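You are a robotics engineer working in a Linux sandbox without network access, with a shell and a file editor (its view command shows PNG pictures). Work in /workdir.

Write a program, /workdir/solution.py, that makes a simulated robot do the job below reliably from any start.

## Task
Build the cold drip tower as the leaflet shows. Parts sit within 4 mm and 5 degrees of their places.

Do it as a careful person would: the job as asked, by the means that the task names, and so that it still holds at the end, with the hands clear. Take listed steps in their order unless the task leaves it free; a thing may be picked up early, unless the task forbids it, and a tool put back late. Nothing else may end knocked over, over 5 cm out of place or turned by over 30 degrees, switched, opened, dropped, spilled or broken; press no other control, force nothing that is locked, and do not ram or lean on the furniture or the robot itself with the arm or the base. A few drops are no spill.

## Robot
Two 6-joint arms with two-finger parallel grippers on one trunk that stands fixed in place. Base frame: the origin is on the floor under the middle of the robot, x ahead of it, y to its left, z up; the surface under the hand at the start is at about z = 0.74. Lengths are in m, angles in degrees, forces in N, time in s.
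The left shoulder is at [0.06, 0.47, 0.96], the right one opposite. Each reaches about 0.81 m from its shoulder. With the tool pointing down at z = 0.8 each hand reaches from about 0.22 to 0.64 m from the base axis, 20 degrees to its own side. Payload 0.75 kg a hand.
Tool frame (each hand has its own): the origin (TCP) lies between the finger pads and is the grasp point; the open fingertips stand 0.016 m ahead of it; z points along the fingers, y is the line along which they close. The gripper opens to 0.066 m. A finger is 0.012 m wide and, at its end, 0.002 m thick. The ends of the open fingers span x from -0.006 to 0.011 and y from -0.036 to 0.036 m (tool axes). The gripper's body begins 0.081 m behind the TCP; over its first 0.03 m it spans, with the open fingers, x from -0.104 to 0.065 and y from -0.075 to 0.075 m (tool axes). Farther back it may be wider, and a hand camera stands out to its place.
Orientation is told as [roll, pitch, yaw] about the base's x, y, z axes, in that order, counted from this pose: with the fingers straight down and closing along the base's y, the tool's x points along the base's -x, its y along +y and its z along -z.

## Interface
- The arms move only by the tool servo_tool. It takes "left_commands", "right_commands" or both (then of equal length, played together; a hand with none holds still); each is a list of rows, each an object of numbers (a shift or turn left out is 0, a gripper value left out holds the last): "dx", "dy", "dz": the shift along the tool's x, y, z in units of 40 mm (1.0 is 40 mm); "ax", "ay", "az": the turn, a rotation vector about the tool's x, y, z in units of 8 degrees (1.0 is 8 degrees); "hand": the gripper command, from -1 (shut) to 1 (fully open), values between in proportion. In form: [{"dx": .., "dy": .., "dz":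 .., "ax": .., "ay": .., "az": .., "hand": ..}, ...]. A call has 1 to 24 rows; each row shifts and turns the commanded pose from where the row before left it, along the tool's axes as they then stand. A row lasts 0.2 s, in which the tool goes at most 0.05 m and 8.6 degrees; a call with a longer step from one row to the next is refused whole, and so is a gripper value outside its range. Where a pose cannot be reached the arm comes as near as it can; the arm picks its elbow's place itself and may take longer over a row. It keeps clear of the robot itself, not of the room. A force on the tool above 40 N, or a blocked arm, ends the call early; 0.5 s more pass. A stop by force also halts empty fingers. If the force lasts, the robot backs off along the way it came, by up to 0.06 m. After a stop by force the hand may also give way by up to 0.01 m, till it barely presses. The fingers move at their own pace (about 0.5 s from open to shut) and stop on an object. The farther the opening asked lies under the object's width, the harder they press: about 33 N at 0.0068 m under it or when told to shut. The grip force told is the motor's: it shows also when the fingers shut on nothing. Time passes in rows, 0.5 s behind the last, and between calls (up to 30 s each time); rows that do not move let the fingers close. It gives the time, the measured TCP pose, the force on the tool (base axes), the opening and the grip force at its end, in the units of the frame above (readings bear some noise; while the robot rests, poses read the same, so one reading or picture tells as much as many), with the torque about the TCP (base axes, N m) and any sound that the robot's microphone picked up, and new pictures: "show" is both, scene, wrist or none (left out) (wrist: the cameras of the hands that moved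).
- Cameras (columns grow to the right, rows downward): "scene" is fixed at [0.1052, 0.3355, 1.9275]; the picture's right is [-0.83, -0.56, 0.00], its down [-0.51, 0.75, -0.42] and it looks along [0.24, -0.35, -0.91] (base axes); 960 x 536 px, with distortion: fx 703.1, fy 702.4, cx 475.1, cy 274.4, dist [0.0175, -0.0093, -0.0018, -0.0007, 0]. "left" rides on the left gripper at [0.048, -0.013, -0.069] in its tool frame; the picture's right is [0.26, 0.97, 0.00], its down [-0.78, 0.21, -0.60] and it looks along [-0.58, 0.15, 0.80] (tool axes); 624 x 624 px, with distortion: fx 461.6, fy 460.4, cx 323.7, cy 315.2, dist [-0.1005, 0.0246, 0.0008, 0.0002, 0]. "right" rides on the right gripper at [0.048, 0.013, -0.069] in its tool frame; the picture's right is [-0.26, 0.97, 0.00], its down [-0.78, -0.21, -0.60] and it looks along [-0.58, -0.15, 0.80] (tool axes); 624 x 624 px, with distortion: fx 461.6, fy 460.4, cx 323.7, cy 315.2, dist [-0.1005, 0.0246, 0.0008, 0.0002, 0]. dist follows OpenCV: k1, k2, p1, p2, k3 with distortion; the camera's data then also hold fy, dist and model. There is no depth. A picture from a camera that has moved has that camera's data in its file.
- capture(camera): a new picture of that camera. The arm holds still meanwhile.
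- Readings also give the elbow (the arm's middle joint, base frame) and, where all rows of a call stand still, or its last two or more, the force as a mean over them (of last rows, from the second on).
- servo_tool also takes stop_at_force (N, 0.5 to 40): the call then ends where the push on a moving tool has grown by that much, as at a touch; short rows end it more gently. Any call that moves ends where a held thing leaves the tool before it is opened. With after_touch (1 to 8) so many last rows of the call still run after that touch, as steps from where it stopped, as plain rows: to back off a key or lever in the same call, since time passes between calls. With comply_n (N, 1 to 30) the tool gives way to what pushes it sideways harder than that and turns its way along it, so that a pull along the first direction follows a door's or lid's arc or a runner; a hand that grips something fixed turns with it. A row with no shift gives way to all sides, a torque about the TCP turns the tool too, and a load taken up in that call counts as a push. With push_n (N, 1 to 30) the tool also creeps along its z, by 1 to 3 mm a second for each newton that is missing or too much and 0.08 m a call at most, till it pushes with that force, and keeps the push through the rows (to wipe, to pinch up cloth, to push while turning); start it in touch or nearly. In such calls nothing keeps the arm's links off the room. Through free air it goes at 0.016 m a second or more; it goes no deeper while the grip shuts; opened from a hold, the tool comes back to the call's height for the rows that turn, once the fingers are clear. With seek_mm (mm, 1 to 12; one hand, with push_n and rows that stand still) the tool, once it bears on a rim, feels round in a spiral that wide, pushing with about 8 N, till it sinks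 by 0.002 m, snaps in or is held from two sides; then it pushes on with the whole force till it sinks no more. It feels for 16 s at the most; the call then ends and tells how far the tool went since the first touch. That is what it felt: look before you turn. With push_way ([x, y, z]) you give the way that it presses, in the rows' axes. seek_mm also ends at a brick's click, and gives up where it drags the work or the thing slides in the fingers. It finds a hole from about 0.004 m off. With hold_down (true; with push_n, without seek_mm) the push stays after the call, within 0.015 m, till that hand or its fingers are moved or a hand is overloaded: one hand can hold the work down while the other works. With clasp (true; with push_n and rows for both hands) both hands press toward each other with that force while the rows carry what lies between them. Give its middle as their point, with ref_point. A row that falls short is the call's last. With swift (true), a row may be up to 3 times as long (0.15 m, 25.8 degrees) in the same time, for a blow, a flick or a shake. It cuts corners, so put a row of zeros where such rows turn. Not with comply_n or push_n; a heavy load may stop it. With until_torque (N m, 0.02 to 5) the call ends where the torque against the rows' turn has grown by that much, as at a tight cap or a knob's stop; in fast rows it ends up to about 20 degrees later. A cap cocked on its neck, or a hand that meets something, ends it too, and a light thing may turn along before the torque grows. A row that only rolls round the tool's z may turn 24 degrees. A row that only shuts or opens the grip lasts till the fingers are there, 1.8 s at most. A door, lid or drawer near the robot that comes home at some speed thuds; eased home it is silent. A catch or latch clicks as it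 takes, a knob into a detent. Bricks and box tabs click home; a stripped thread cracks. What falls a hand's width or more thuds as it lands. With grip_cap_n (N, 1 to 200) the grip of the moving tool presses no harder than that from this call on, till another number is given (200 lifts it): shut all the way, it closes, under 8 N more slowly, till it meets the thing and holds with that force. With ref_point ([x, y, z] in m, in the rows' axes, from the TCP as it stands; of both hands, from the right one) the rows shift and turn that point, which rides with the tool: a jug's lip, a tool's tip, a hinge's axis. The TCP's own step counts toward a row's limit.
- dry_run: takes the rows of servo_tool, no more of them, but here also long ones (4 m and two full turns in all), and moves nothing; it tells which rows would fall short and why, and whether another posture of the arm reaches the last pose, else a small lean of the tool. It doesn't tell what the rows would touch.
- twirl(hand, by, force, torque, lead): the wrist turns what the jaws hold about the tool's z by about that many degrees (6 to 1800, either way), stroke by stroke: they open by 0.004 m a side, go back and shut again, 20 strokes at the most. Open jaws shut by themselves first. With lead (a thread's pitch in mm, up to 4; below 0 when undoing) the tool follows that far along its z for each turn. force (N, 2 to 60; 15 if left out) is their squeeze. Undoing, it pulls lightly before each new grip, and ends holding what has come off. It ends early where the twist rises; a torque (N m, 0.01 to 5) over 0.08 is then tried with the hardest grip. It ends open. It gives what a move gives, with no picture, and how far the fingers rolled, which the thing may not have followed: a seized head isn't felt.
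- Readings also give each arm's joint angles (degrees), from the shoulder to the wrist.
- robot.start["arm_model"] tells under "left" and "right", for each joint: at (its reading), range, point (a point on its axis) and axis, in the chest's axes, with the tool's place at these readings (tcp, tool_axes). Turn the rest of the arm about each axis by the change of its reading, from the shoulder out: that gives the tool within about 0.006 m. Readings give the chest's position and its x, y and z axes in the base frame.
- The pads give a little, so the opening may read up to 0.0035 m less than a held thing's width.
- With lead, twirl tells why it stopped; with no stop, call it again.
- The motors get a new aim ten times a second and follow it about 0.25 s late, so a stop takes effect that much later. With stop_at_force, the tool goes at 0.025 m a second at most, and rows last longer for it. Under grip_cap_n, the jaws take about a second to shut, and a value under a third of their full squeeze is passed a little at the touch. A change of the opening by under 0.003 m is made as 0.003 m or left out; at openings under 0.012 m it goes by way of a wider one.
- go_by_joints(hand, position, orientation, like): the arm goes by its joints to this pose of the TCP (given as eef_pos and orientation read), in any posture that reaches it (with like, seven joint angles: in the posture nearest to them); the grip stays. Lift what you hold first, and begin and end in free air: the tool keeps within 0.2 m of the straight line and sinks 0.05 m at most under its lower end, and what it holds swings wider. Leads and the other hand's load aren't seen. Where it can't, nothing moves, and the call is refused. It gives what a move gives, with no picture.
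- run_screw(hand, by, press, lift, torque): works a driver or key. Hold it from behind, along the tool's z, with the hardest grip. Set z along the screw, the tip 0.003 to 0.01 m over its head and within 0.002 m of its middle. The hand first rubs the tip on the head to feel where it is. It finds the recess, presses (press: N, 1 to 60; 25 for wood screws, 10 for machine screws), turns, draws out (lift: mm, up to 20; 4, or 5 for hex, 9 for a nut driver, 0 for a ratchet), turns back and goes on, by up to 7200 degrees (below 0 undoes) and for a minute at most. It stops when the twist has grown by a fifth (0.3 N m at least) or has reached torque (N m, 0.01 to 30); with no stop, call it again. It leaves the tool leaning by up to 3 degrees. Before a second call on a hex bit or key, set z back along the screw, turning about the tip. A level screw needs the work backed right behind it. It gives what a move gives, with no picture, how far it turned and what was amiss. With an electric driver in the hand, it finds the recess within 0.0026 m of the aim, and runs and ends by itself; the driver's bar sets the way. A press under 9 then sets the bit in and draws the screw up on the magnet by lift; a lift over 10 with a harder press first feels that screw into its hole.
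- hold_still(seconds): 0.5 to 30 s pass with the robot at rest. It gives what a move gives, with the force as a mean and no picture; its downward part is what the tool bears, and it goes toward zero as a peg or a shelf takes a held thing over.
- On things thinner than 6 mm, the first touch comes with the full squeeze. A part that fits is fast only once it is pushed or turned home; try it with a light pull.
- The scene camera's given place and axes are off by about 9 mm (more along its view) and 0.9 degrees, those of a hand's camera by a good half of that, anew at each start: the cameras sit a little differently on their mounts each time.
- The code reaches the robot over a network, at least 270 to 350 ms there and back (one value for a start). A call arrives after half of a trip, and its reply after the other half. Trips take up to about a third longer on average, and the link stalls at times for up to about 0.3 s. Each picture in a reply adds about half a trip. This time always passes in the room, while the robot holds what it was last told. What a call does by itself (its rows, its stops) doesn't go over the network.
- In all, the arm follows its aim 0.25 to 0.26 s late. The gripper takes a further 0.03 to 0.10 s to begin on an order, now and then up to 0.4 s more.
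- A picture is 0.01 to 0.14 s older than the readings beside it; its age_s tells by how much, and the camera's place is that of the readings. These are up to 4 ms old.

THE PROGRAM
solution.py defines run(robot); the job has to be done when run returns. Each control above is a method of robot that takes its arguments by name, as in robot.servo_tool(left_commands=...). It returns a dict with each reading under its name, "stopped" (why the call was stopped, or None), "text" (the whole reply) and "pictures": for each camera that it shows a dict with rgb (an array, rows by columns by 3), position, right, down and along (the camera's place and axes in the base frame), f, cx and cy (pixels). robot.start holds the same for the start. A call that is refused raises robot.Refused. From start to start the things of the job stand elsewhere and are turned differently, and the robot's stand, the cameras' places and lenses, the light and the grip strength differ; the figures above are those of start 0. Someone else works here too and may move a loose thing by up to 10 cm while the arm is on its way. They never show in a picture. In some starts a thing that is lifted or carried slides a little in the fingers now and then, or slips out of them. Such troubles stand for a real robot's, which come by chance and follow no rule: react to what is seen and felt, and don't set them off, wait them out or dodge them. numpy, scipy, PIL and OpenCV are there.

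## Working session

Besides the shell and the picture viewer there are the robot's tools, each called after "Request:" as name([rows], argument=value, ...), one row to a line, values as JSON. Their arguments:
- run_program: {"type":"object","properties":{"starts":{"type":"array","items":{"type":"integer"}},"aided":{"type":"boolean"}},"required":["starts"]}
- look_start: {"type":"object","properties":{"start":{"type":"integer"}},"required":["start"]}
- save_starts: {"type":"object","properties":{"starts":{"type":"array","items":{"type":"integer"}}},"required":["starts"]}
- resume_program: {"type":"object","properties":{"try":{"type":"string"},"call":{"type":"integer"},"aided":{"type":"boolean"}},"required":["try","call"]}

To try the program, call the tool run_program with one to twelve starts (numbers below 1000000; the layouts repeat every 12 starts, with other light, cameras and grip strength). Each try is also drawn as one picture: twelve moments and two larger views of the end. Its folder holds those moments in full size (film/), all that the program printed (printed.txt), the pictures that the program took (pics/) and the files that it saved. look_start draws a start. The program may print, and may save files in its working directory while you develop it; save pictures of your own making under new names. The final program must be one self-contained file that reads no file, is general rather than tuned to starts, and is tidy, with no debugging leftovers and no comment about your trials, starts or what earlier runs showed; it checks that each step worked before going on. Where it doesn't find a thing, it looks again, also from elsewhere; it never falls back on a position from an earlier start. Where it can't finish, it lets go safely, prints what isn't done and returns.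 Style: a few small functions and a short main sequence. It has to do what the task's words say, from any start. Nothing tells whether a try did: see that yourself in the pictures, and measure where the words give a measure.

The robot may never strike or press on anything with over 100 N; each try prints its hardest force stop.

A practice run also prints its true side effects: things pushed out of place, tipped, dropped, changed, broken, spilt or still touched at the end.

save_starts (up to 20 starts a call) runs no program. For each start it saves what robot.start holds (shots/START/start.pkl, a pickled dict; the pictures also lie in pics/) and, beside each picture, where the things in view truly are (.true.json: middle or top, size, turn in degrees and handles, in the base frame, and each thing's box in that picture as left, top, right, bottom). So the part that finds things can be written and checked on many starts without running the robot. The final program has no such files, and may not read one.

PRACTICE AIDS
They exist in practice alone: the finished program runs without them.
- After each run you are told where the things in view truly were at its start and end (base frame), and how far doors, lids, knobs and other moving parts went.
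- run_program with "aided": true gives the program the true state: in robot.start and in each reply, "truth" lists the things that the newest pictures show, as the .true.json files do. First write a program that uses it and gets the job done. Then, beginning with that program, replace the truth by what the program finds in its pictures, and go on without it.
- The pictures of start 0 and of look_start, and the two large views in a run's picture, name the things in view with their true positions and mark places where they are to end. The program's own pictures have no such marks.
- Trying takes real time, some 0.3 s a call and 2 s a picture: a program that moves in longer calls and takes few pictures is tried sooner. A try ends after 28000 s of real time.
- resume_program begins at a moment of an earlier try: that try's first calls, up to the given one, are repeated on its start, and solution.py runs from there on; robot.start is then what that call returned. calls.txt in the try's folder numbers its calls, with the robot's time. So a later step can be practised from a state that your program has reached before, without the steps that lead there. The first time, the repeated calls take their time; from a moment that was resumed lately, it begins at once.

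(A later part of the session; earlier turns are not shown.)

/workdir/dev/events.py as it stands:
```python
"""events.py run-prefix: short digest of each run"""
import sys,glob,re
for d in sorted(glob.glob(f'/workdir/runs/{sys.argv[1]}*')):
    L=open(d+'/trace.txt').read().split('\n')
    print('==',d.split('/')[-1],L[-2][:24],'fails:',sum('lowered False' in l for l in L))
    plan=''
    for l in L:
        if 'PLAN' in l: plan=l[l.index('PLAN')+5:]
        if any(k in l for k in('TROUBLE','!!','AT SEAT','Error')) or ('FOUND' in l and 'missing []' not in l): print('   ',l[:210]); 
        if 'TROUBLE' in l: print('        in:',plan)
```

```bash
cd /workdir; ls; ls runs | tail -20; wc -l src/*.py; python3 dev/events.py 011
```

```text
dev
pics
runs
shots
solution.py
src
src_v1
src_v2
start0
v
008_start4
008_start7
008_start9
009_start6
009_start7
010_start0
010_start1
010_start11
010_start2
010_start6
010_start7
011_start12
011_start13
011_start14
011_start15
011_start16
011_start17
011_start18
011_start19
011_start20
  130 src/10_kin.py
  212 src/20_shapes.py
  195 src/30_vision.py
  128 src/40_arm.py
   48 src/50_calibration.py
  154 src/60_room.py
  389 src/70_builder.py
 1256 total
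== 011_start12 [659 2786s c228s] END fails: 10
    [493 2131s c179s] TROUBLE the shelf does not go in
        in: left tilt 54 shelf [402. 223. 740.] hd 54 -> shelf [ 542. -124.  974.] hd -57 final
    [539 2306s c188s] TROUBLE the shelf is not where it was
        in: left tilt 54 shelf [405. 152. 740.] hd -121 -> shelf [ 543. -123.  974.] hd -56 final
== 011_start13 [419 1985s c173s] END fails: 0
== 011_start14 [540 2380s c203s] END fails: 2
    [55 537s c92s] !! servo_tool stopped in row 4 (right hand): the held thing left the tool; the commanded pose is now the measured one ['stopped in row 4 (right hand): the held thing left the tool; the commanded 
    [55 537s c92s] TROUBLE the carafe has slipped out of the right hand
        in: right tilt 10 carafe [ 301. -221.  740.] hd 45 -> carafe [ 475. -182.  762.] hd 33 final
== 011_start15 [675 3225s c378s] END fails: 1
    [202 1109s c114s] !! servo_tool stopped in row 5 (right hand): the held thing left the tool; the commanded pose is now the measured one ['stopped in row 5 (right hand): the held thing left the tool; the command
    [202 1109s c114s] TROUBLE the chamber has slipped out of the right hand
        in: right tilt 30 chamber [ 311. -289.  740.] hd -60 -> chamber [494.  24. 862.] hd 47 final
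    [231 1224s c128s] FOUND missing ['chamber'] base [494.  24. 740.]; leaflet [635.  38. 740.]; pillar [591. 187. 752.]; pillar [534. 190. 752.]; pillar [594. 243. 752.]; filter [310.  44. 740.]; shelf [331. 414. 
    [231 1224s c129s] AT SEAT False
    [257 1320s c135s] FOUND missing ['chamber'] base [494.  24. 740.]; leaflet [635.  38. 740.]; pillar [591. 187. 752.]; pillar [534. 190. 752.]; pillar [594. 243. 752.]; filter [310.  44. 740.]; shelf [331. 414. 
    [257 1321s c136s] AT SEAT False
    [283 1429s c151s] FOUND missing ['chamber', 'flask'] base [494.  24. 740.]; leaflet [635.  38. 740.]; pillar [591. 187. 752.]; pillar [534. 190. 752.]; pillar [594. 243. 752.]; filter [310.  44. 740.]; shelf [3
    [283 1430s c152s] AT SEAT False
    [283 1430s c152s] TROUBLE no chamber is to be seen
        in: right tilt 30 chamber [ 311. -289.  740.] hd -60 -> chamber [494.  24. 862.] hd 47 final
    [309 1561s c166s] FOUND missing ['chamber'] base [494.  24. 740.]; leaflet [635.  38. 740.]; pillar [591. 187. 752.]; pillar [534. 190. 752.]; pillar [594. 243. 752.]; filter [310.  44. 740.]; shelf [331. 414. 
    [309 1562s c167s] AT SEAT False
    [335 1682s c176s] FOUND missing ['chamber'] base [494.  24. 740.]; leaflet [635.  38. 740.]; pillar [591. 187. 752.]; pillar [534. 190. 752.]; pillar [594. 243. 752.]; filter [310.  44. 740.]; shelf [331. 414. 
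    [335 1683s c177s] AT SEAT False
    [361 1807s c190s] FOUND missing ['chamber', 'flask'] base [494.  24. 740.]; leaflet [635.  38. 740.]; pillar [591. 187. 752.]; pillar [534. 190. 752.]; pillar [594. 243. 752.]; filter [310.  44. 740.]; shelf [3
    [361 1807s c190s] AT SEAT False
    [361 1807s c190s] TROUBLE no chamber is to be seen
        in: right tilt 30 chamber [ 311. -289.  740.] hd -60 -> chamber [494.  24. 862.] hd 47 final
    [387 1940s c205s] FOUND missing ['chamber'] base [494.  24. 740.]; leaflet [635.  38. 740.]; pillar [591. 187. 752.]; pillar [534. 190. 752.]; pillar [594. 243. 752.]; filter [310.  44. 740.]; shelf [331. 414. 
    [387 1941s c206s] AT SEAT False
    [413 2068s c223s] FOUND missing ['chamber', 'flask'] base [494.  24. 740.]; leaflet [635.  38. 740.]; pillar [591. 187. 752.]; pillar [534. 190. 752.]; pillar [594. 243. 752.]; filter [310.  44. 740.]; shelf [3
    [413 2070s c224s] AT SEAT False
    [439 2170s c239s] FOUND missing ['chamber', 'flask'] base [494.  24. 740.]; leaflet [635.  38. 740.]; pillar [591. 187. 752.]; pillar [534. 190. 752.]; pillar [594. 243. 752.]; filter [310.  44. 740.]; shelf [3
    [439 2170s c240s] AT SEAT False
    [439 2170s c240s] TROUBLE no chamber is to be seen
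        in: right tilt 30 chamber [ 311. -289.  740.] hd -60 -> chamber [494.  24. 862.] hd 47 final
    [465 2273s c252s] FOUND missing ['chamber'] base [494.  24. 740.]; leaflet [635.  38. 740.]; pillar [591. 187. 752.]; pillar [534. 190. 752.]; pillar [594. 243. 752.]; filter [310.  44. 740.]; shelf [331. 414. 
    [465 2274s c252s] AT SEAT False
    [491 2391s c264s] FOUND missing ['chamber'] base [494.  24. 740.]; leaflet [635.  38. 740.]; pillar [591. 187. 752.]; pillar [534. 190. 752.]; pillar [594. 243. 752.]; filter [310.  44. 740.]; shelf [331. 414. 
    [491 2392s c265s] AT SEAT False
    [517 2504s c280s] FOUND missing ['chamber', 'flask'] base [494.  24. 740.]; leaflet [635.  38. 740.]; pillar [591. 187. 752.]; pillar [534. 190. 752.]; pillar [594. 243. 752.]; filter [310.  44. 740.]; shelf [3
    [517 2505s c281s] AT SEAT False
    [517 2505s c281s] TROUBLE no chamber is to be seen
        in: right tilt 30 chamber [ 311. -289.  740.] hd -60 -> chamber [494.  24. 862.] hd 47 final
    [543 2634s c301s] FOUND missing ['chamber'] base [494.  24. 740.]; leaflet [635.  38. 740.]; pillar [591. 187. 752.]; pillar [534. 190. 752.]; pillar [594. 243. 752.]; filter [310.  44. 740.]; shelf [331. 414. 
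    [543 2635s c302s] AT SEAT False
    [569 2743s c310s] FOUND missing ['chamber'] base [494.  24. 740.]; leaflet [635.  38. 740.]; pillar [591. 187. 752.]; pillar [534. 190. 752.]; pillar [594. 243. 752.]; filter [310.  44. 740.]; shelf [331. 414. 
    [569 2744s c311s] AT SEAT False
    [595 2843s c324s] FOUND missing ['chamber', 'flask'] base [494.  24. 740.]; leaflet [635.  38. 740.]; pillar [591. 187. 752.]; pillar [534. 190. 752.]; pillar [594. 243. 752.]; filter [310.  44. 740.]; shelf [3
    [595 2844s c324s] AT SEAT False
    [595 2844s c324s] TROUBLE no chamber is to be seen
        in: right tilt 30 chamber [ 311. -289.  740.] hd -60 -> chamber [494.  24. 862.] hd 47 final
    [621 2958s c341s] FOUND missing ['chamber'] base [494.  24. 740.]; leaflet [635.  38. 740.]; pillar [591. 187. 752.]; pillar [534. 190. 752.]; pillar [594. 243. 752.]; filter [310.  44. 740.]; shelf [331. 414. 
    [621 2958s c342s] AT SEAT False
    [647 3071s c359s] FOUND missing ['chamber'] base [494.  24. 740.]; leaflet [635.  38. 740.]; pillar [591. 187. 752.]; pillar [534. 190. 752.]; pillar [594. 243. 752.]; filter [310.  44. 740.]; shelf [331. 414. 
    [647 3072s c360s] AT SEAT False
    [673 3196s c377s] FOUND missing ['chamber'] base [494.  24. 740.]; leaflet [635.  38. 740.]; pillar [591. 187. 752.]; pillar [534. 190. 752.]; pillar [594. 243. 752.]; filter [310.  44. 740.]; shelf [331. 414. 
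    [673 3197s c378s] AT SEAT False
    [673 3197s c378s] TROUBLE no chamber is to be seen
        in: right tilt 30 chamber [ 311. -289.  740.] hd -60 -> chamber [494.  24. 862.] hd 47 final
== 011_start16 [829 3812s c331s] END fails: 11
    [47 517s c88s] TROUBLE the carafe is not where it was
        in: right tilt 20 carafe [ 398. -183.  740.] hd 45 -> carafe [520. -28. 762.] hd 50 final
    [132 855s c111s] TROUBLE the left arm can't reach there
        in: left tilt 38 pillar [568. 239. 752.] hd 15 -> pillar [583. -22. 762.] hd -40 final
    [419 1887s c170s] TROUBLE the pillar does not sit right
        in: left tilt 20 pillar [558. 351. 752.] hd -15 -> pillar [485.  24. 874.] hd -40 final
    [544 2482s c202s] TROUBLE the pillar does not go in
        in: left tilt 20 pillar [613. 355. 752.] hd -15 -> pillar [482.  25. 874.] hd -40 final
    [583 2660s c224s] FOUND missing ['pillar'] base [520. -28. 740.]; leaflet [672.   5. 740.]; shelf [341. 156. 740.]; flask [ 528. -203.  740.]; lid [ 642. -327.  740.]; pillar [458. 230. 740.]
    [583 2662s c226s] AT SEAT False
    [634 2889s c243s] TROUBLE the tower is not where it was
        in: left tilt 20 pillar [458. 230. 740.] hd -30 -> pillar [476.  18. 874.] hd -46 final
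    [687 3115s c266s] TROUBLE the tower is not where it was
        in: right tilt 30 pillar [296.  11. 740.] hd 45 -> pillar [477.  14. 874.] hd 56 final
    [726 3284s c282s] FOUND missing ['pillar'] base [520. -28. 740.]; leaflet [672.   5. 740.]; shelf [341. 156. 740.]; flask [ 528. -203.  740.]; lid [ 642. -327.  740.]; pillar [ 513. -348.  740.]
    [726 3285s c283s] AT SEAT False
    [752 3386s c298s] FOUND missing ['pillar'] base [520. -28. 740.]; leaflet [672.   5. 740.]; shelf [341. 156. 740.]; flask [ 528. -203.  740.]; lid [ 642. -327.  740.]; pillar [ 513. -348.  740.]
    [752 3388s c300s] AT SEAT False
    [810 3666s c325s] TROUBLE the pillar is not to be seen in the hand
        in: right tilt 46 pillar [ 513. -348.  740.] hd -90 -> pillar [475.  18. 874.] hd 44 final
    [816 3737s c328s] TROUBLE the pillar is not to be seen in the hand
        in: right tilt 46 pillar [ 513. -348.  740.] hd -90 -> pillar [475.  18. 874.] hd 44 final
    [821 3764s c330s] TROUBLE the pillar is not to be seen in the hand
        in: right tilt 46 pillar [ 513. -348.  740.] hd -90 -> pillar [475.  18. 874.] hd 44 final
    [826 3791s c331s] TROUBLE the pillar is not to be seen in the hand
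        in: right tilt 46 pillar [ 513. -348.  740.] hd -90 -> pillar [475.  18. 874.] hd 44 final
== 011_start17 [560 2382s c209s] END fails: 4
    [474 2047s c188s] TROUBLE the flask is not where it was
        in: right tilt 20 flask [ 446. -279.  740.] hd 30 -> flask [ 493. -118.  974.] hd 44 final
== 011_start18 [678 3096s c313s] END fails: 1
    [66 529s c83s] TROUBLE the carafe does not sit right
        in: right tilt 10 carafe [ 414. -419.  740.] hd 15 -> carafe [425. -68. 762.] hd 53 final
    [95 661s c93s] FOUND missing ['carafe'] base [424. -68. 740.]; leaflet [639. -63. 740.]; pillar [569. 190. 752.]; shelf [355. 280. 740.]; pillar [499. 294. 752.]; shelf [372. 115. 740.]; pillar [562. 246. 752.]
    [95 662s c94s] AT SEAT True
    [239 1238s c130s] !! servo_tool stopped in row 4 (right hand): the held thing left the tool; the commanded pose is now the measured one ['stopped in row 4 (right hand): the held thing left the tool; the command
    [239 1238s c130s] TROUBLE the chamber has slipped out of the right hand
        in: right tilt 10 chamber [ 389. -299.  740.] hd 30 -> chamber [424. -67. 862.] hd 53 final
    [282 1376s c139s] !! servo_tool stopped in row 6 (right hand): the held thing left the tool; the commanded pose is now the measured one ['heard: thud', 'stopped in row 6 (right hand): the held thing left the to
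    [282 1376s c139s] TROUBLE the chamber has slipped out of the right hand
        in: right tilt 10 chamber [ 386. -297.  740.] hd 30 -> chamber [424. -67. 862.] hd 53 final
    [309 1485s c149s] FOUND missing ['chamber'] base [424. -67. 740.]; leaflet [639. -63. 740.]; pillar [569. 190. 752.]; shelf [355. 280. 740.]; pillar [562. 246. 752.]; pillar [514. 183. 752.]; flask [ 517. -230.
    [309 1486s c150s] AT SEAT False
    [335 1608s c160s] FOUND missing ['chamber'] base [424. -67. 740.]; leaflet [639. -63. 740.]; pillar [569. 190. 752.]; shelf [355. 280. 740.]; pillar [562. 246. 752.]; pillar [514. 183. 752.]; flask [ 517. -230.
    [335 1609s c161s] AT SEAT False
    [362 1730s c172s] FOUND missing ['chamber'] base [424. -67. 740.]; leaflet [639. -63. 740.]; pillar [569. 190. 752.]; shelf [355. 280. 740.]; pillar [562. 246. 752.]; pillar [514. 183. 752.]; flask [ 517. -230.
    [362 1732s c173s] AT SEAT False
    [362 1732s c173s] TROUBLE no chamber is to be seen
        in: right tilt 10 chamber [ 386. -297.  740.] hd 30 -> chamber [424. -67. 862.] hd 53 final
    [388 1853s c182s] FOUND missing ['chamber'] base [424. -67. 740.]; leaflet [639. -63. 740.]; pillar [569. 190. 752.]; shelf [355. 280. 740.]; pillar [562. 246. 752.]; pillar [514. 183. 752.]; flask [ 517. -230.
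    [388 1854s c183s] AT SEAT False
    [414 1986s c195s] FOUND missing ['chamber'] base [424. -67. 740.]; leaflet [639. -63. 740.]; pillar [569. 190. 752.]; shelf [355. 280. 740.]; pillar [562. 246. 752.]; pillar [514. 183. 752.]; flask [ 517. -230.
    [414 1987s c196s] AT SEAT False
    [440 2090s c208s] FOUND missing ['chamber'] base [424. -67. 740.]; leaflet [639. -63. 740.]; pillar [569. 190. 752.]; shelf [355. 280. 740.]; pillar [562. 246. 752.]; pillar [514. 183. 752.]; flask [ 517. -230.
    [440 2092s c209s] AT SEAT False
    [440 2092s c209s] TROUBLE no chamber is to be seen
        in: right tilt 10 chamber [ 386. -297.  740.] hd 30 -> chamber [424. -67. 862.] hd 53 final
    [466 2198s c219s] FOUND missing ['chamber'] base [424. -67. 740.]; leaflet [639. -63. 740.]; pillar [569. 190. 752.]; shelf [355. 280. 740.]; pillar [562. 246. 752.]; pillar [514. 183. 752.]; flask [ 517. -230.
    [466 2199s c220s] AT SEAT False
    [492 2300s c229s] FOUND missing ['chamber'] base [424. -67. 740.]; leaflet [639. -63. 740.]; pillar [569. 190. 752.]; shelf [355. 280. 740.]; pillar [562. 246. 752.]; pillar [514. 183. 752.]; flask [ 517. -230.
    [492 2300s c229s] AT SEAT False
    [519 2411s c241s] FOUND missing ['chamber'] base [424. -67. 740.]; leaflet [639. -63. 740.]; pillar [569. 190. 752.]; shelf [355. 280. 740.]; pillar [562. 246. 752.]; pillar [514. 183. 752.]; flask [ 517. -230.
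    [519 2413s c242s] AT SEAT False
    [519 2413s c242s] TROUBLE no chamber is to be seen
        in: right tilt 10 chamber [ 386. -297.  740.] hd 30 -> chamber [424. -67. 862.] hd 53 final
    [545 2524s c254s] FOUND missing ['chamber'] base [424. -67. 740.]; leaflet [639. -63. 740.]; pillar [569. 190. 752.]; shelf [355. 280. 740.]; pillar [562. 246. 752.]; pillar [514. 183. 752.]; flask [ 517. -230.
    [545 2525s c255s] AT SEAT False
    [571 2646s c269s] FOUND missing ['chamber'] base [424. -67. 740.]; leaflet [639. -63. 740.]; pillar [569. 190. 752.]; shelf [355. 280. 740.]; pillar [562. 246. 752.]; pillar [514. 183. 752.]; flask [ 517. -230.
    [571 2646s c270s] AT SEAT False
    [597 2748s c278s] FOUND missing ['chamber'] base [424. -67. 740.]; leaflet [639. -63. 740.]; pillar [569. 190. 752.]; shelf [355. 280. 740.]; pillar [562. 246. 752.]; pillar [514. 183. 752.]; flask [ 517. -230.
    [597 2749s c279s] AT SEAT False
    [597 2749s c279s] TROUBLE no chamber is to be seen
        in: right tilt 10 chamber [ 386. -297.  740.] hd 30 -> chamber [424. -67. 862.] hd 53 final
    [623 2845s c286s] FOUND missing ['chamber'] base [424. -67. 740.]; leaflet [639. -63. 740.]; pillar [569. 190. 752.]; shelf [355. 280. 740.]; pillar [562. 246. 752.]; pillar [514. 183. 752.]; flask [ 517. -230.
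    [623 2846s c287s] AT SEAT False
    [649 2958s c299s] FOUND missing ['chamber'] base [424. -67. 740.]; leaflet [639. -63. 740.]; pillar [569. 190. 752.]; shelf [355. 280. 740.]; pillar [562. 246. 752.]; pillar [514. 183. 752.]; flask [ 517. -230.
    [649 2959s c300s] AT SEAT False
    [676 3072s c312s] FOUND missing ['chamber'] base [424. -67. 740.]; leaflet [639. -63. 740.]; pillar [569. 190. 752.]; shelf [355. 280. 740.]; pillar [562. 246. 752.]; pillar [514. 183. 752.]; flask [ 517. -230.
    [676 3073s c313s] AT SEAT False
    [676 3073s c313s] TROUBLE no chamber is to be seen
        in: right tilt 10 chamber [ 386. -297.  740.] hd 30 -> chamber [424. -67. 862.] hd 53 final
== 011_start19 [443 2121s c167s] END fails: 0
== 011_start20 [498 2165s c160s] END fails: 3
```

```bash
cd /workdir; cat src/70_builder.py
```

```text
# ---------------------------------------------------------------- looking and handling

MIDDLE = [np.zeros(3)]
# The leaflet's steps: part, its seats, their height over the table, how far it goes in.
STEPS = [("carafe", MIDDLE, 22, 7), *[("pillar", CORNERS, 22, 14)] * 3, ("shelf", MIDDLE, 122, 26),
         ("chamber", MIDDLE, 122, 12), ("filter", MIDDLE, 140, 58), *[("pillar", CORNERS, 134, 14)] * 3,
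         ("shelf", MIDDLE, 234, 26), ("flask", MIDDLE, 234, 12), ("lid", MIDDLE, 316, 8)]
PLACES = np.array(list(itertools.product(range(171, 770, 49), range(-600, 540, 49))))
HOVER = 20  # how far over the mouth of its seat a part is looked at
RELAY = 45  # the cost of setting a part down on the way
NUDGES = [(0, 0), (0, 0), (1.8, 0), (-0.9, 1.6), (-0.9, -1.6), (-2.4, 0), (1.2, 2.1), (1.2, -2.1)]


def rests(name):
    """The poses in which a part stands upright."""
    return [shift(z=TABLE + z) for z in ((12, 0) if name == "pillar" else (0,))]


def places_near(point, reach):
    return PLACES[norm(PLACES - point[:2]) < reach]


def parked(side):
    sign = np.sign(SHOULDER[side][1])
    return inverse(side, tool_pose((330, 520 * sign, 1070), 10 * sign, 0))


def seated(part, seat):
    error = inv(seat.pose) @ part.pose
    return norm(error[:2, 3]) < 5 and abs(error[2, 3]) < 4 and lean(error) < 4


class Builder(Room):
    def __init__(self, robot):
        super().__init__()
        self.arms = [Arm(robot, side) for side in SIDES]
        self.working, self.rounds, self.setbacks = None, 0, 0

    @property
    def steps(self):
        """The steps still to be done."""
        return STEPS[max(len(self.tower) - 1, 0):]

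    def seats(self):
        """The empty seats for the next step."""
        name, corners, height, _ = self.steps[0]
        seats = [Part(name, self.tower[0].pose @ shift(*corner[:2], height)) for corner in corners]
        return [seat for seat in seats if all(norm(seat.middle - part.middle) > 5 for part in self.tower if part.name == name)]

    def travel(self, arm, goal, opening=None):
        """Takes the arm to a posture, once the other one is out of the way."""
        if self.working not in (None, arm):
            self.park()
        self.working = arm
        if opening and opening < arm.opening:
            arm.grip(opening)
        for q in self.route(arm, goal):
            arm.sweep(q)
        if opening:
            arm.grip(opening)

    def park(self):
        if self.working:
            self.travel(self.working, parked(self.working.side))
            self.working.jump(parked(self.working.side))
            self.working = None

    # ------------------------------------------------------------ the table

    def look_at(self, arm, target, distances, tilts, turns):
        """A list with a picture of the target, if the hand can get one."""
        for q in self.viewpoints(arm, target, distances, tilts, turns):
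            self.travel(arm, q, OPEN)
            return [arm.look()]
        return []

    def overview(self):
        """Pictures of the table and the tower's top, from other directions each time."""
        views, turns = [], np.roll([0, 25, -25], -self.rounds)
        self.rounds += 1
        for arm in sorted(self.arms, key=lambda arm: arm is not self.working):
            for x, y in ((340, 400), (580, 400), (580, 130), (340, 130)):
                target = np.array([x, np.copysign(y, SHOULDER[arm.side][1]), TABLE + 20])
                views += self.look_at(arm, target, (400, 460), (-12, 0, 10, 20, 30), turns)
            for tilts in ((10, 20), (45, 35)) if self.tower else ():
                views += self.look_at(arm, self.tower[-1].middle, (300, 360), tilts, turns)
        return views

    def calibrate(self):
        """Finds the base, each arm's errors and the leaflet. Gives the pictures taken for it."""
        for arm in self.arms:
            arm.zero, arm.flex = np.zeros(6), np.zeros(6)
            if not self.rounds:
                arm.jump(parked(arm.side))
        views = self.overview()
        for arm in self.arms:
            measure_mount(arm, [view for view in views if view.arm is arm])
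        match, base = max((found for view in views for found in
                           search([view], "base", rests("base"), places_near([470, 0], 370), (), 1)), key=first)
        if match < 0.3:
            raise Trouble("the base is not to be seen")
        behind = shift(*base.pose[:3, 3]) @ shift(x=100)
        self.fixtures = [Part("leaflet", behind)]
        for arm in self.arms[::-1]:
            views += self.look_round(arm, base, [view.reading for view in facing(views, base) if view.arm is arm])
        sightings = [(view, seen) for view in facing(views, base) if (seen := sight_base(view, base)) is not None]
        if min(sum(view.arm is arm for view, _ in sightings) for arm in self.arms) < 4:
            raise Trouble("too few pictures show the base")
        pose, misfit = solve_calibration(self.arms, sightings, base.pose)
        if np.sort(misfit)[-2] > 5:
            raise Trouble("the pictures of the base disagree")
        self.tower = [base.at(pose)]
        for view in views:
            view.locate()
        leanings = [shift(z=TABLE) @ spin(Z, angle) for angle in np.arange(-5, 5.1, 2)]
        match, leaflet = max(search(views, "leaflet", leanings, places_near(behind[:2, 3] + [50, 0], 200), self.tower, 3), key=first)
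        self.fixtures = [leaflet] if match > 0.5 else self.fixtures
        return views

    def look_round(self, arm, base, used):
        """Pictures of the base from postures as unlike each other and those used as can be."""
        free = np.array(list(self.viewpoints(arm, base.middle, (250, 330, 410), (-10, 10, 25, 40), rolls=(-35, 0, 35))))
        views, used = [], used or [arm.reading]
        for _ in range(5 if len(free) else 0):
            used.append(free[np.min([norm((free - q) * [2, 2, 2, 1, 1, 1]) for q in used], axis=0).argmax()])
            self.travel(arm, used[-1])
            views.append(arm.look())
        return views

    def survey(self, views=None):
        """Finds the tower and the loose parts, looking again from elsewhere while one is missing."""
        for _ in range(3):
            views = views or self.overview()
            self.find_tower(views)
            missing, name = self.find_loose(views), self.steps[0][0]
            if name in missing and self.find_at_seat(views):
                missing.remove(name)
            if not missing:
                return
            views = None

    def find_tower(self, views):
        base, others = self.tower[0], self.parts(self.tower[:1])
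        if refine(views, base, others)[0] < 0.45:
            turned = shift(z=TABLE) @ spin(Z, bearing(base.pose[:, 0]))
            match, found = max(search(views, "base", [turned], places_near(base.middle, 160), (), 3), key=first)
            if match < 0.3:
                raise Trouble("the base is not to be seen")
            self.move_tower(found.pose @ inv(base.pose))

    def move_tower(self, move):
        for part in self.tower:
            part.pose = move @ part.pose

    def find_loose(self, views):
        """Checks the loose parts and searches for those that are not where they were. Gives the names still missing."""
        missing = [step[0] for step in self.steps]
        self.loose = [part for part in self.loose if not facing(views, part) or refine(views, part, self.parts([part]))[0] > 0.4]
        for part in self.loose:
            missing.remove(part.name)
        rated = [found for name in dict.fromkeys(missing) for found in
                 search(views, name, rests(name), PLACES, self.tower, 2 * sum(step[0] == name for step in STEPS) + 2)]
        new = []
        for match, part in sorted(rated, key=first, reverse=True):
            inside = carried(part.pose, part.shape.surface * [0.7, 0.7, 1])
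            if match > 0.3 and part.name in missing and all(other.gap(inside) > 1 for other in self.tower + self.loose + new):
                new.append(part)
                missing.remove(part.name)
        for match, part in [refine(views, part, [*self.parts(), *(p for p in new if p is not part)]) for part in new]:
            if match > 0.4:
                self.add_loose(part)
            else:
                missing.append(part.name)
        return missing

    def add_loose(self, part):
        self.loose.append(part)
        if part.pose[2, 3] > TABLE + 10:
            self.fixtures.append(Part("board", part.pose))
        points = np.vstack([part.surface, self.tower[0].surface])[:, :2]
        self.near_corner, self.far_corner = np.minimum(self.near_corner, points.min(0)), np.maximum(self.far_corner, points.max(0))

    def find_at_seat(self, views):
        """Looks whether the next part has got into a seat, or lies askew on it."""
        starts = [twist(v) for v in grid(u=(10, 10), v=(10, 10))]
        tried = [(*refine(views, seat.at(seat.pose @ shift(z=lean(start) / 2) @ start), self.parts(), [4, 4, 4, 5, 5, 4]), seat)
                 for seat in self.seats() for start in starts]
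        match, part, seat = max(tried, key=first)
        if match > 0.4:
            self.tower.append(seat) if seated(part, seat) else self.loose.append(part)
        return match > 0.4

    # ------------------------------------------------------------ planning a move

    def options(self, parts, opening, rise):
        """For each arm and grasp: the cost of the handiest of these parts, that part turned to suit, and as it is."""
        return {(arm, i): min(((*self.reach(arm, part, grasp, opening, rise), part) for part in parts), key=first)
                for arm in self.arms for i, (grasp, _) in enumerate(grasps(parts[0].name))}

    def plan(self):
        """The next move toward the hardest empty seat: arm, grasp, part, goal, and how far it goes in there."""
        name, _, _, depth = self.steps[0]
        parts = [part for part in self.loose if part.name == name]
        choices = [(grasp, cost + self.dice.uniform(0, 12 * self.setbacks)) for grasp, cost in grasps(name)]
        if not parts:
            raise Trouble(f"no {name} is to be seen")

        def cheapest(takes, puts):
            return min(((takes[key][0] + puts[key][0] + choices[key[1]][1], key) for key in takes), key=first)

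        takes = self.options(parts, approach_opening(name), RISE)
        puts = max((self.options([seat], release_opening(name), depth + HOVER) for seat in self.seats()),
                   key=lambda puts: cheapest(puts, puts)[0])
        moves = [(*cheapest(takes, puts), puts)]
        if moves[0][0] > RELAY + cheapest(takes, takes)[0] / 2 + cheapest(puts, puts)[0] / 2:
            for spot in self.spots(name, {cheapest(ends, ends)[1][0].side for ends in (takes, puts)}):
                stops = self.options([spot], approach_opening(name), RISE)
                cost, key = cheapest(takes, stops)
                moves.append((cost + cheapest(stops, puts)[0] + RELAY, key, stops))
        cost, key, goals = min(moves, key=first)
        if cost == np.inf:
            raise Trouble(f"the {name} is out of reach")
        _, turned, part = takes[key]
        part.pose = turned.pose
        return key[0], choices[key[1]][0], part, goals[key][1], depth * (goals is puts)

    # ------------------------------------------------------------ measuring from close by

    def measure(self, view, parts, frame, twists, spread, others):
        """The motion that brings these parts onto the picture, how well they match then, and how many edges show."""
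        start, _ = scan([view], parts, frame, twists, others, 160)
        return max((fit([view], parts, frame, spread, others, start=guess) for guess in (np.zeros(6), start)),
                   key=lambda found: found[1])

    def measure_part(self, view, part, tilt=0.2):
        twists = grid(x=(8, 0.8), y=(8, 0.8), w=(4 * part.shape.turns, 1))
        spread = [3, 3, 1, tilt, tilt, 3 if part.shape.turns else 0.01]
        move, match, count = self.measure(view, [part], part.pose, twists, spread, self.parts([part]))
        if match < 0.4 or count < 20:
            raise Trouble(f"the {part.name} is not where it was")
        return part.at(move @ part.pose)

    def measure_load(self, view):
        """Finds how the part sits in the fingers. Gives it as it is in the room."""
        arm, pads, tried = view.arm, view.hand @ shift(3, 0, 8), []
        for slid in (0, -14, 14, -28, 28):
            part = arm.load.at(pads @ spin(Y, slid) @ inv(pads) @ view.hand @ arm.load.pose)
            move, match, _ = self.measure(view, [part], pads, grid(x=(9, 0.75), z=(12, 1), v=(8, 1)),
                                          [1.5, 0.4, 1.5, 0.6, 3, 0.6], self.parts())
            tried.append((match - abs(slid) / 300, part.at(move @ part.pose)))
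            if tried[-1][0] > 0.5:
                break
        match, part = max(tried, key=first)
        if match < 0.3:
            raise Trouble(f"the {part.name} is not to be seen in the hand")
        arm.load = part.at(inv(view.hand) @ part.pose)
        return part

    def measure_tower(self, view, load, height):
        """Sets the tower where this picture shows it at a height. Gives its shift."""
        frame = self.tower[0].pose @ shift(z=height - TABLE)
        twists = grid(x=(4, 0.8), y=(4, 0.8), w=(2, 1))
        move, match, count = self.measure(view, self.tower, frame, twists, [1, 1, 0.6, 0.1, 0.1, 0.6], self.loose + [load])
        if match < 0.3 and count > 60:
            raise Trouble("the tower is not where it was")
        level = upright(move @ frame, height) @ inv(frame)
        self.move_tower(level)
        return level

    # ------------------------------------------------------------ handling

    def take(self, arm, part, grasp):
        opening, width = approach_opening(part.name), GRIPS[part.name][3]
        self.travel(arm, inverse(arm.side, part.pose @ grasp @ shift(z=-BACK)), opening)
        arm.way_out = arm.pose
        for back in (28, 0):
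            part.pose = self.measure_part(arm.look(), part).pose
            tool = part.pose @ grasp @ shift(z=-back)
            arm.line(tool, 6)
            arm.settle(tool, within=1.2 + back / 20, tries=4)
        held = inv(arm.pose) @ part.pose
        arm.grip(0)
        if not width - 5 < arm.opening < width + 2.5:
            arm.grip(opening)
            raise Trouble(f"the fingers missed the {part.name}")
        self.loose.remove(part)
        arm.load = part.at(shift(y=-carried(held, grasp[:3, 3])[1]) @ held)
        arm.way_out = shift(z=RISE) @ arm.pose
        arm.line(shift(z=14) @ arm.pose, 3)
        arm.line(arm.way_out, 6)
        arm.way_out = None
        self.measure_load(arm.look())

    def put(self, arm, goal, depth):
        """Sets the load down on the table, or, with a depth to go in by, on the tower."""
        height = (depth or 20) + HOVER
        self.travel(arm, inverse(arm.side, shift(z=height) @ goal.pose @ inv(arm.load.pose)))
        arm.way_out = arm.pose
        for nudge in NUDGES:
            view = arm.look()
            load = self.measure_load(view)
            if depth:
                goal.pose = self.measure_tower(view, load, goal.pose[2, 3]) @ goal.pose
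            if self.lower(arm, goal.at(shift(*nudge) @ goal.pose), depth):
                return self.let_go(arm, goal, depth)
            arm.line(shift(z=height + goal.pose[2, 3] - (arm.pose @ arm.load.pose)[2, 3]) @ arm.pose, 4)
        raise Trouble(f"the {goal.name} does not go in")

    def lower(self, arm, goal, depth):
        """Lowers the load onto its place. Tells whether it got there."""
        tool, foot = goal.pose @ inv(arm.load.pose), arm.load.pose[:3, 3]
        arm.line(shift(z=depth + 4) @ tool, 5)
        arm.settle(shift(z=depth + 4) @ tool, foot, within=0.7 if depth else 2)
        for height in ([depth - 6] if depth > 10 else []) + [-1]:
            arm.line(shift(z=height) @ tool, 2.5)
            if carried(arm.pose, foot)[2] - goal.pose[2, 3] > max(height, 0) + 3.5:
                return False
        view = arm.look()
        load = self.measure_load(view)
        if depth:
            self.measure_tower(view, load, goal.pose[2, 3])
        error = inv(goal.pose) @ load.pose
        return error[2, 3] < 4 and lean(error) < 4

    def let_go(self, arm, goal, depth):
        """Opens the hand, draws it back and looks whether the part stands as it should."""
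        arm.load, tool = None, arm.pose
        arm.way_out = tool @ shift(z=-BACK)
        arm.grip(release_opening(goal.name))
        arm.line(tool @ shift(z=-25), 4)
        arm.line(arm.way_out, 8)
        arm.way_out = None
        seen = self.measure_part(arm.look(), goal, 1.5)
        if not depth:
            self.add_loose(goal.at(upright(seen.pose, TABLE)))
        elif seated(seen, goal):
            self.tower.append(min(self.seats(), key=lambda seat: norm(seat.middle - goal.middle)))
        else:
            raise Trouble(f"the {goal.name} does not sit right")

    def free_hand(self):
        """Backs the working hand off, and sets what it holds down well away from the tower."""
        arm = self.working
        if arm and arm.way_out is not None:
            way_out, arm.way_out = arm.way_out, None
            arm.line(way_out, 4)
        if arm and arm.load:
            name, grasp = arm.load.name, inv(arm.load.pose)
            options = [self.reach(arm, spot, grasp, release_opening(name), 20 + HOVER) for spot in self.spots(name, [arm.side], 190)]
            options = [(cost + 4 * rank + self.dice.uniform(0, 12 * self.setbacks), spot)
                       for rank, (cost, spot) in enumerate(options) if cost < np.inf]
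            if not options:
                raise Trouble(f"no free place for the {name}")
            self.put(arm, min(options, key=first)[1], 0)

    def advance(self):
        """Does the next step, after getting its bearings if need be."""
        if not self.tower:
            self.survey(self.calibrate())
        elif self.setbacks:
            todo = len(self.steps)
            self.free_hand()
            self.survey()
            if len(self.steps) < todo:
                return
        for _ in range(4):
            arm, grasp, part, goal, depth = self.plan()
            self.take(arm, part, grasp)
            self.put(arm, goal, depth)
            if depth:
                return
        raise Trouble(f"the {part.name} does not get nearer to the tower")


def run(robot):
    builder = Builder(robot)
    while builder.steps and builder.setbacks < 7:
        try:
            builder.advance()
            builder.setbacks = 0
        except Trouble as trouble:
            print(f"Setback: {trouble}.")
            builder.setbacks += 1
    for last_move in (builder.free_hand, builder.park):
        try:
            last_move()
        except Trouble as trouble:
            print(f"Setback: {trouble}.")
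    print("Not built in: " + ", ".join(step[0] for step in builder.steps) if builder.steps else "The tower is built.")
```

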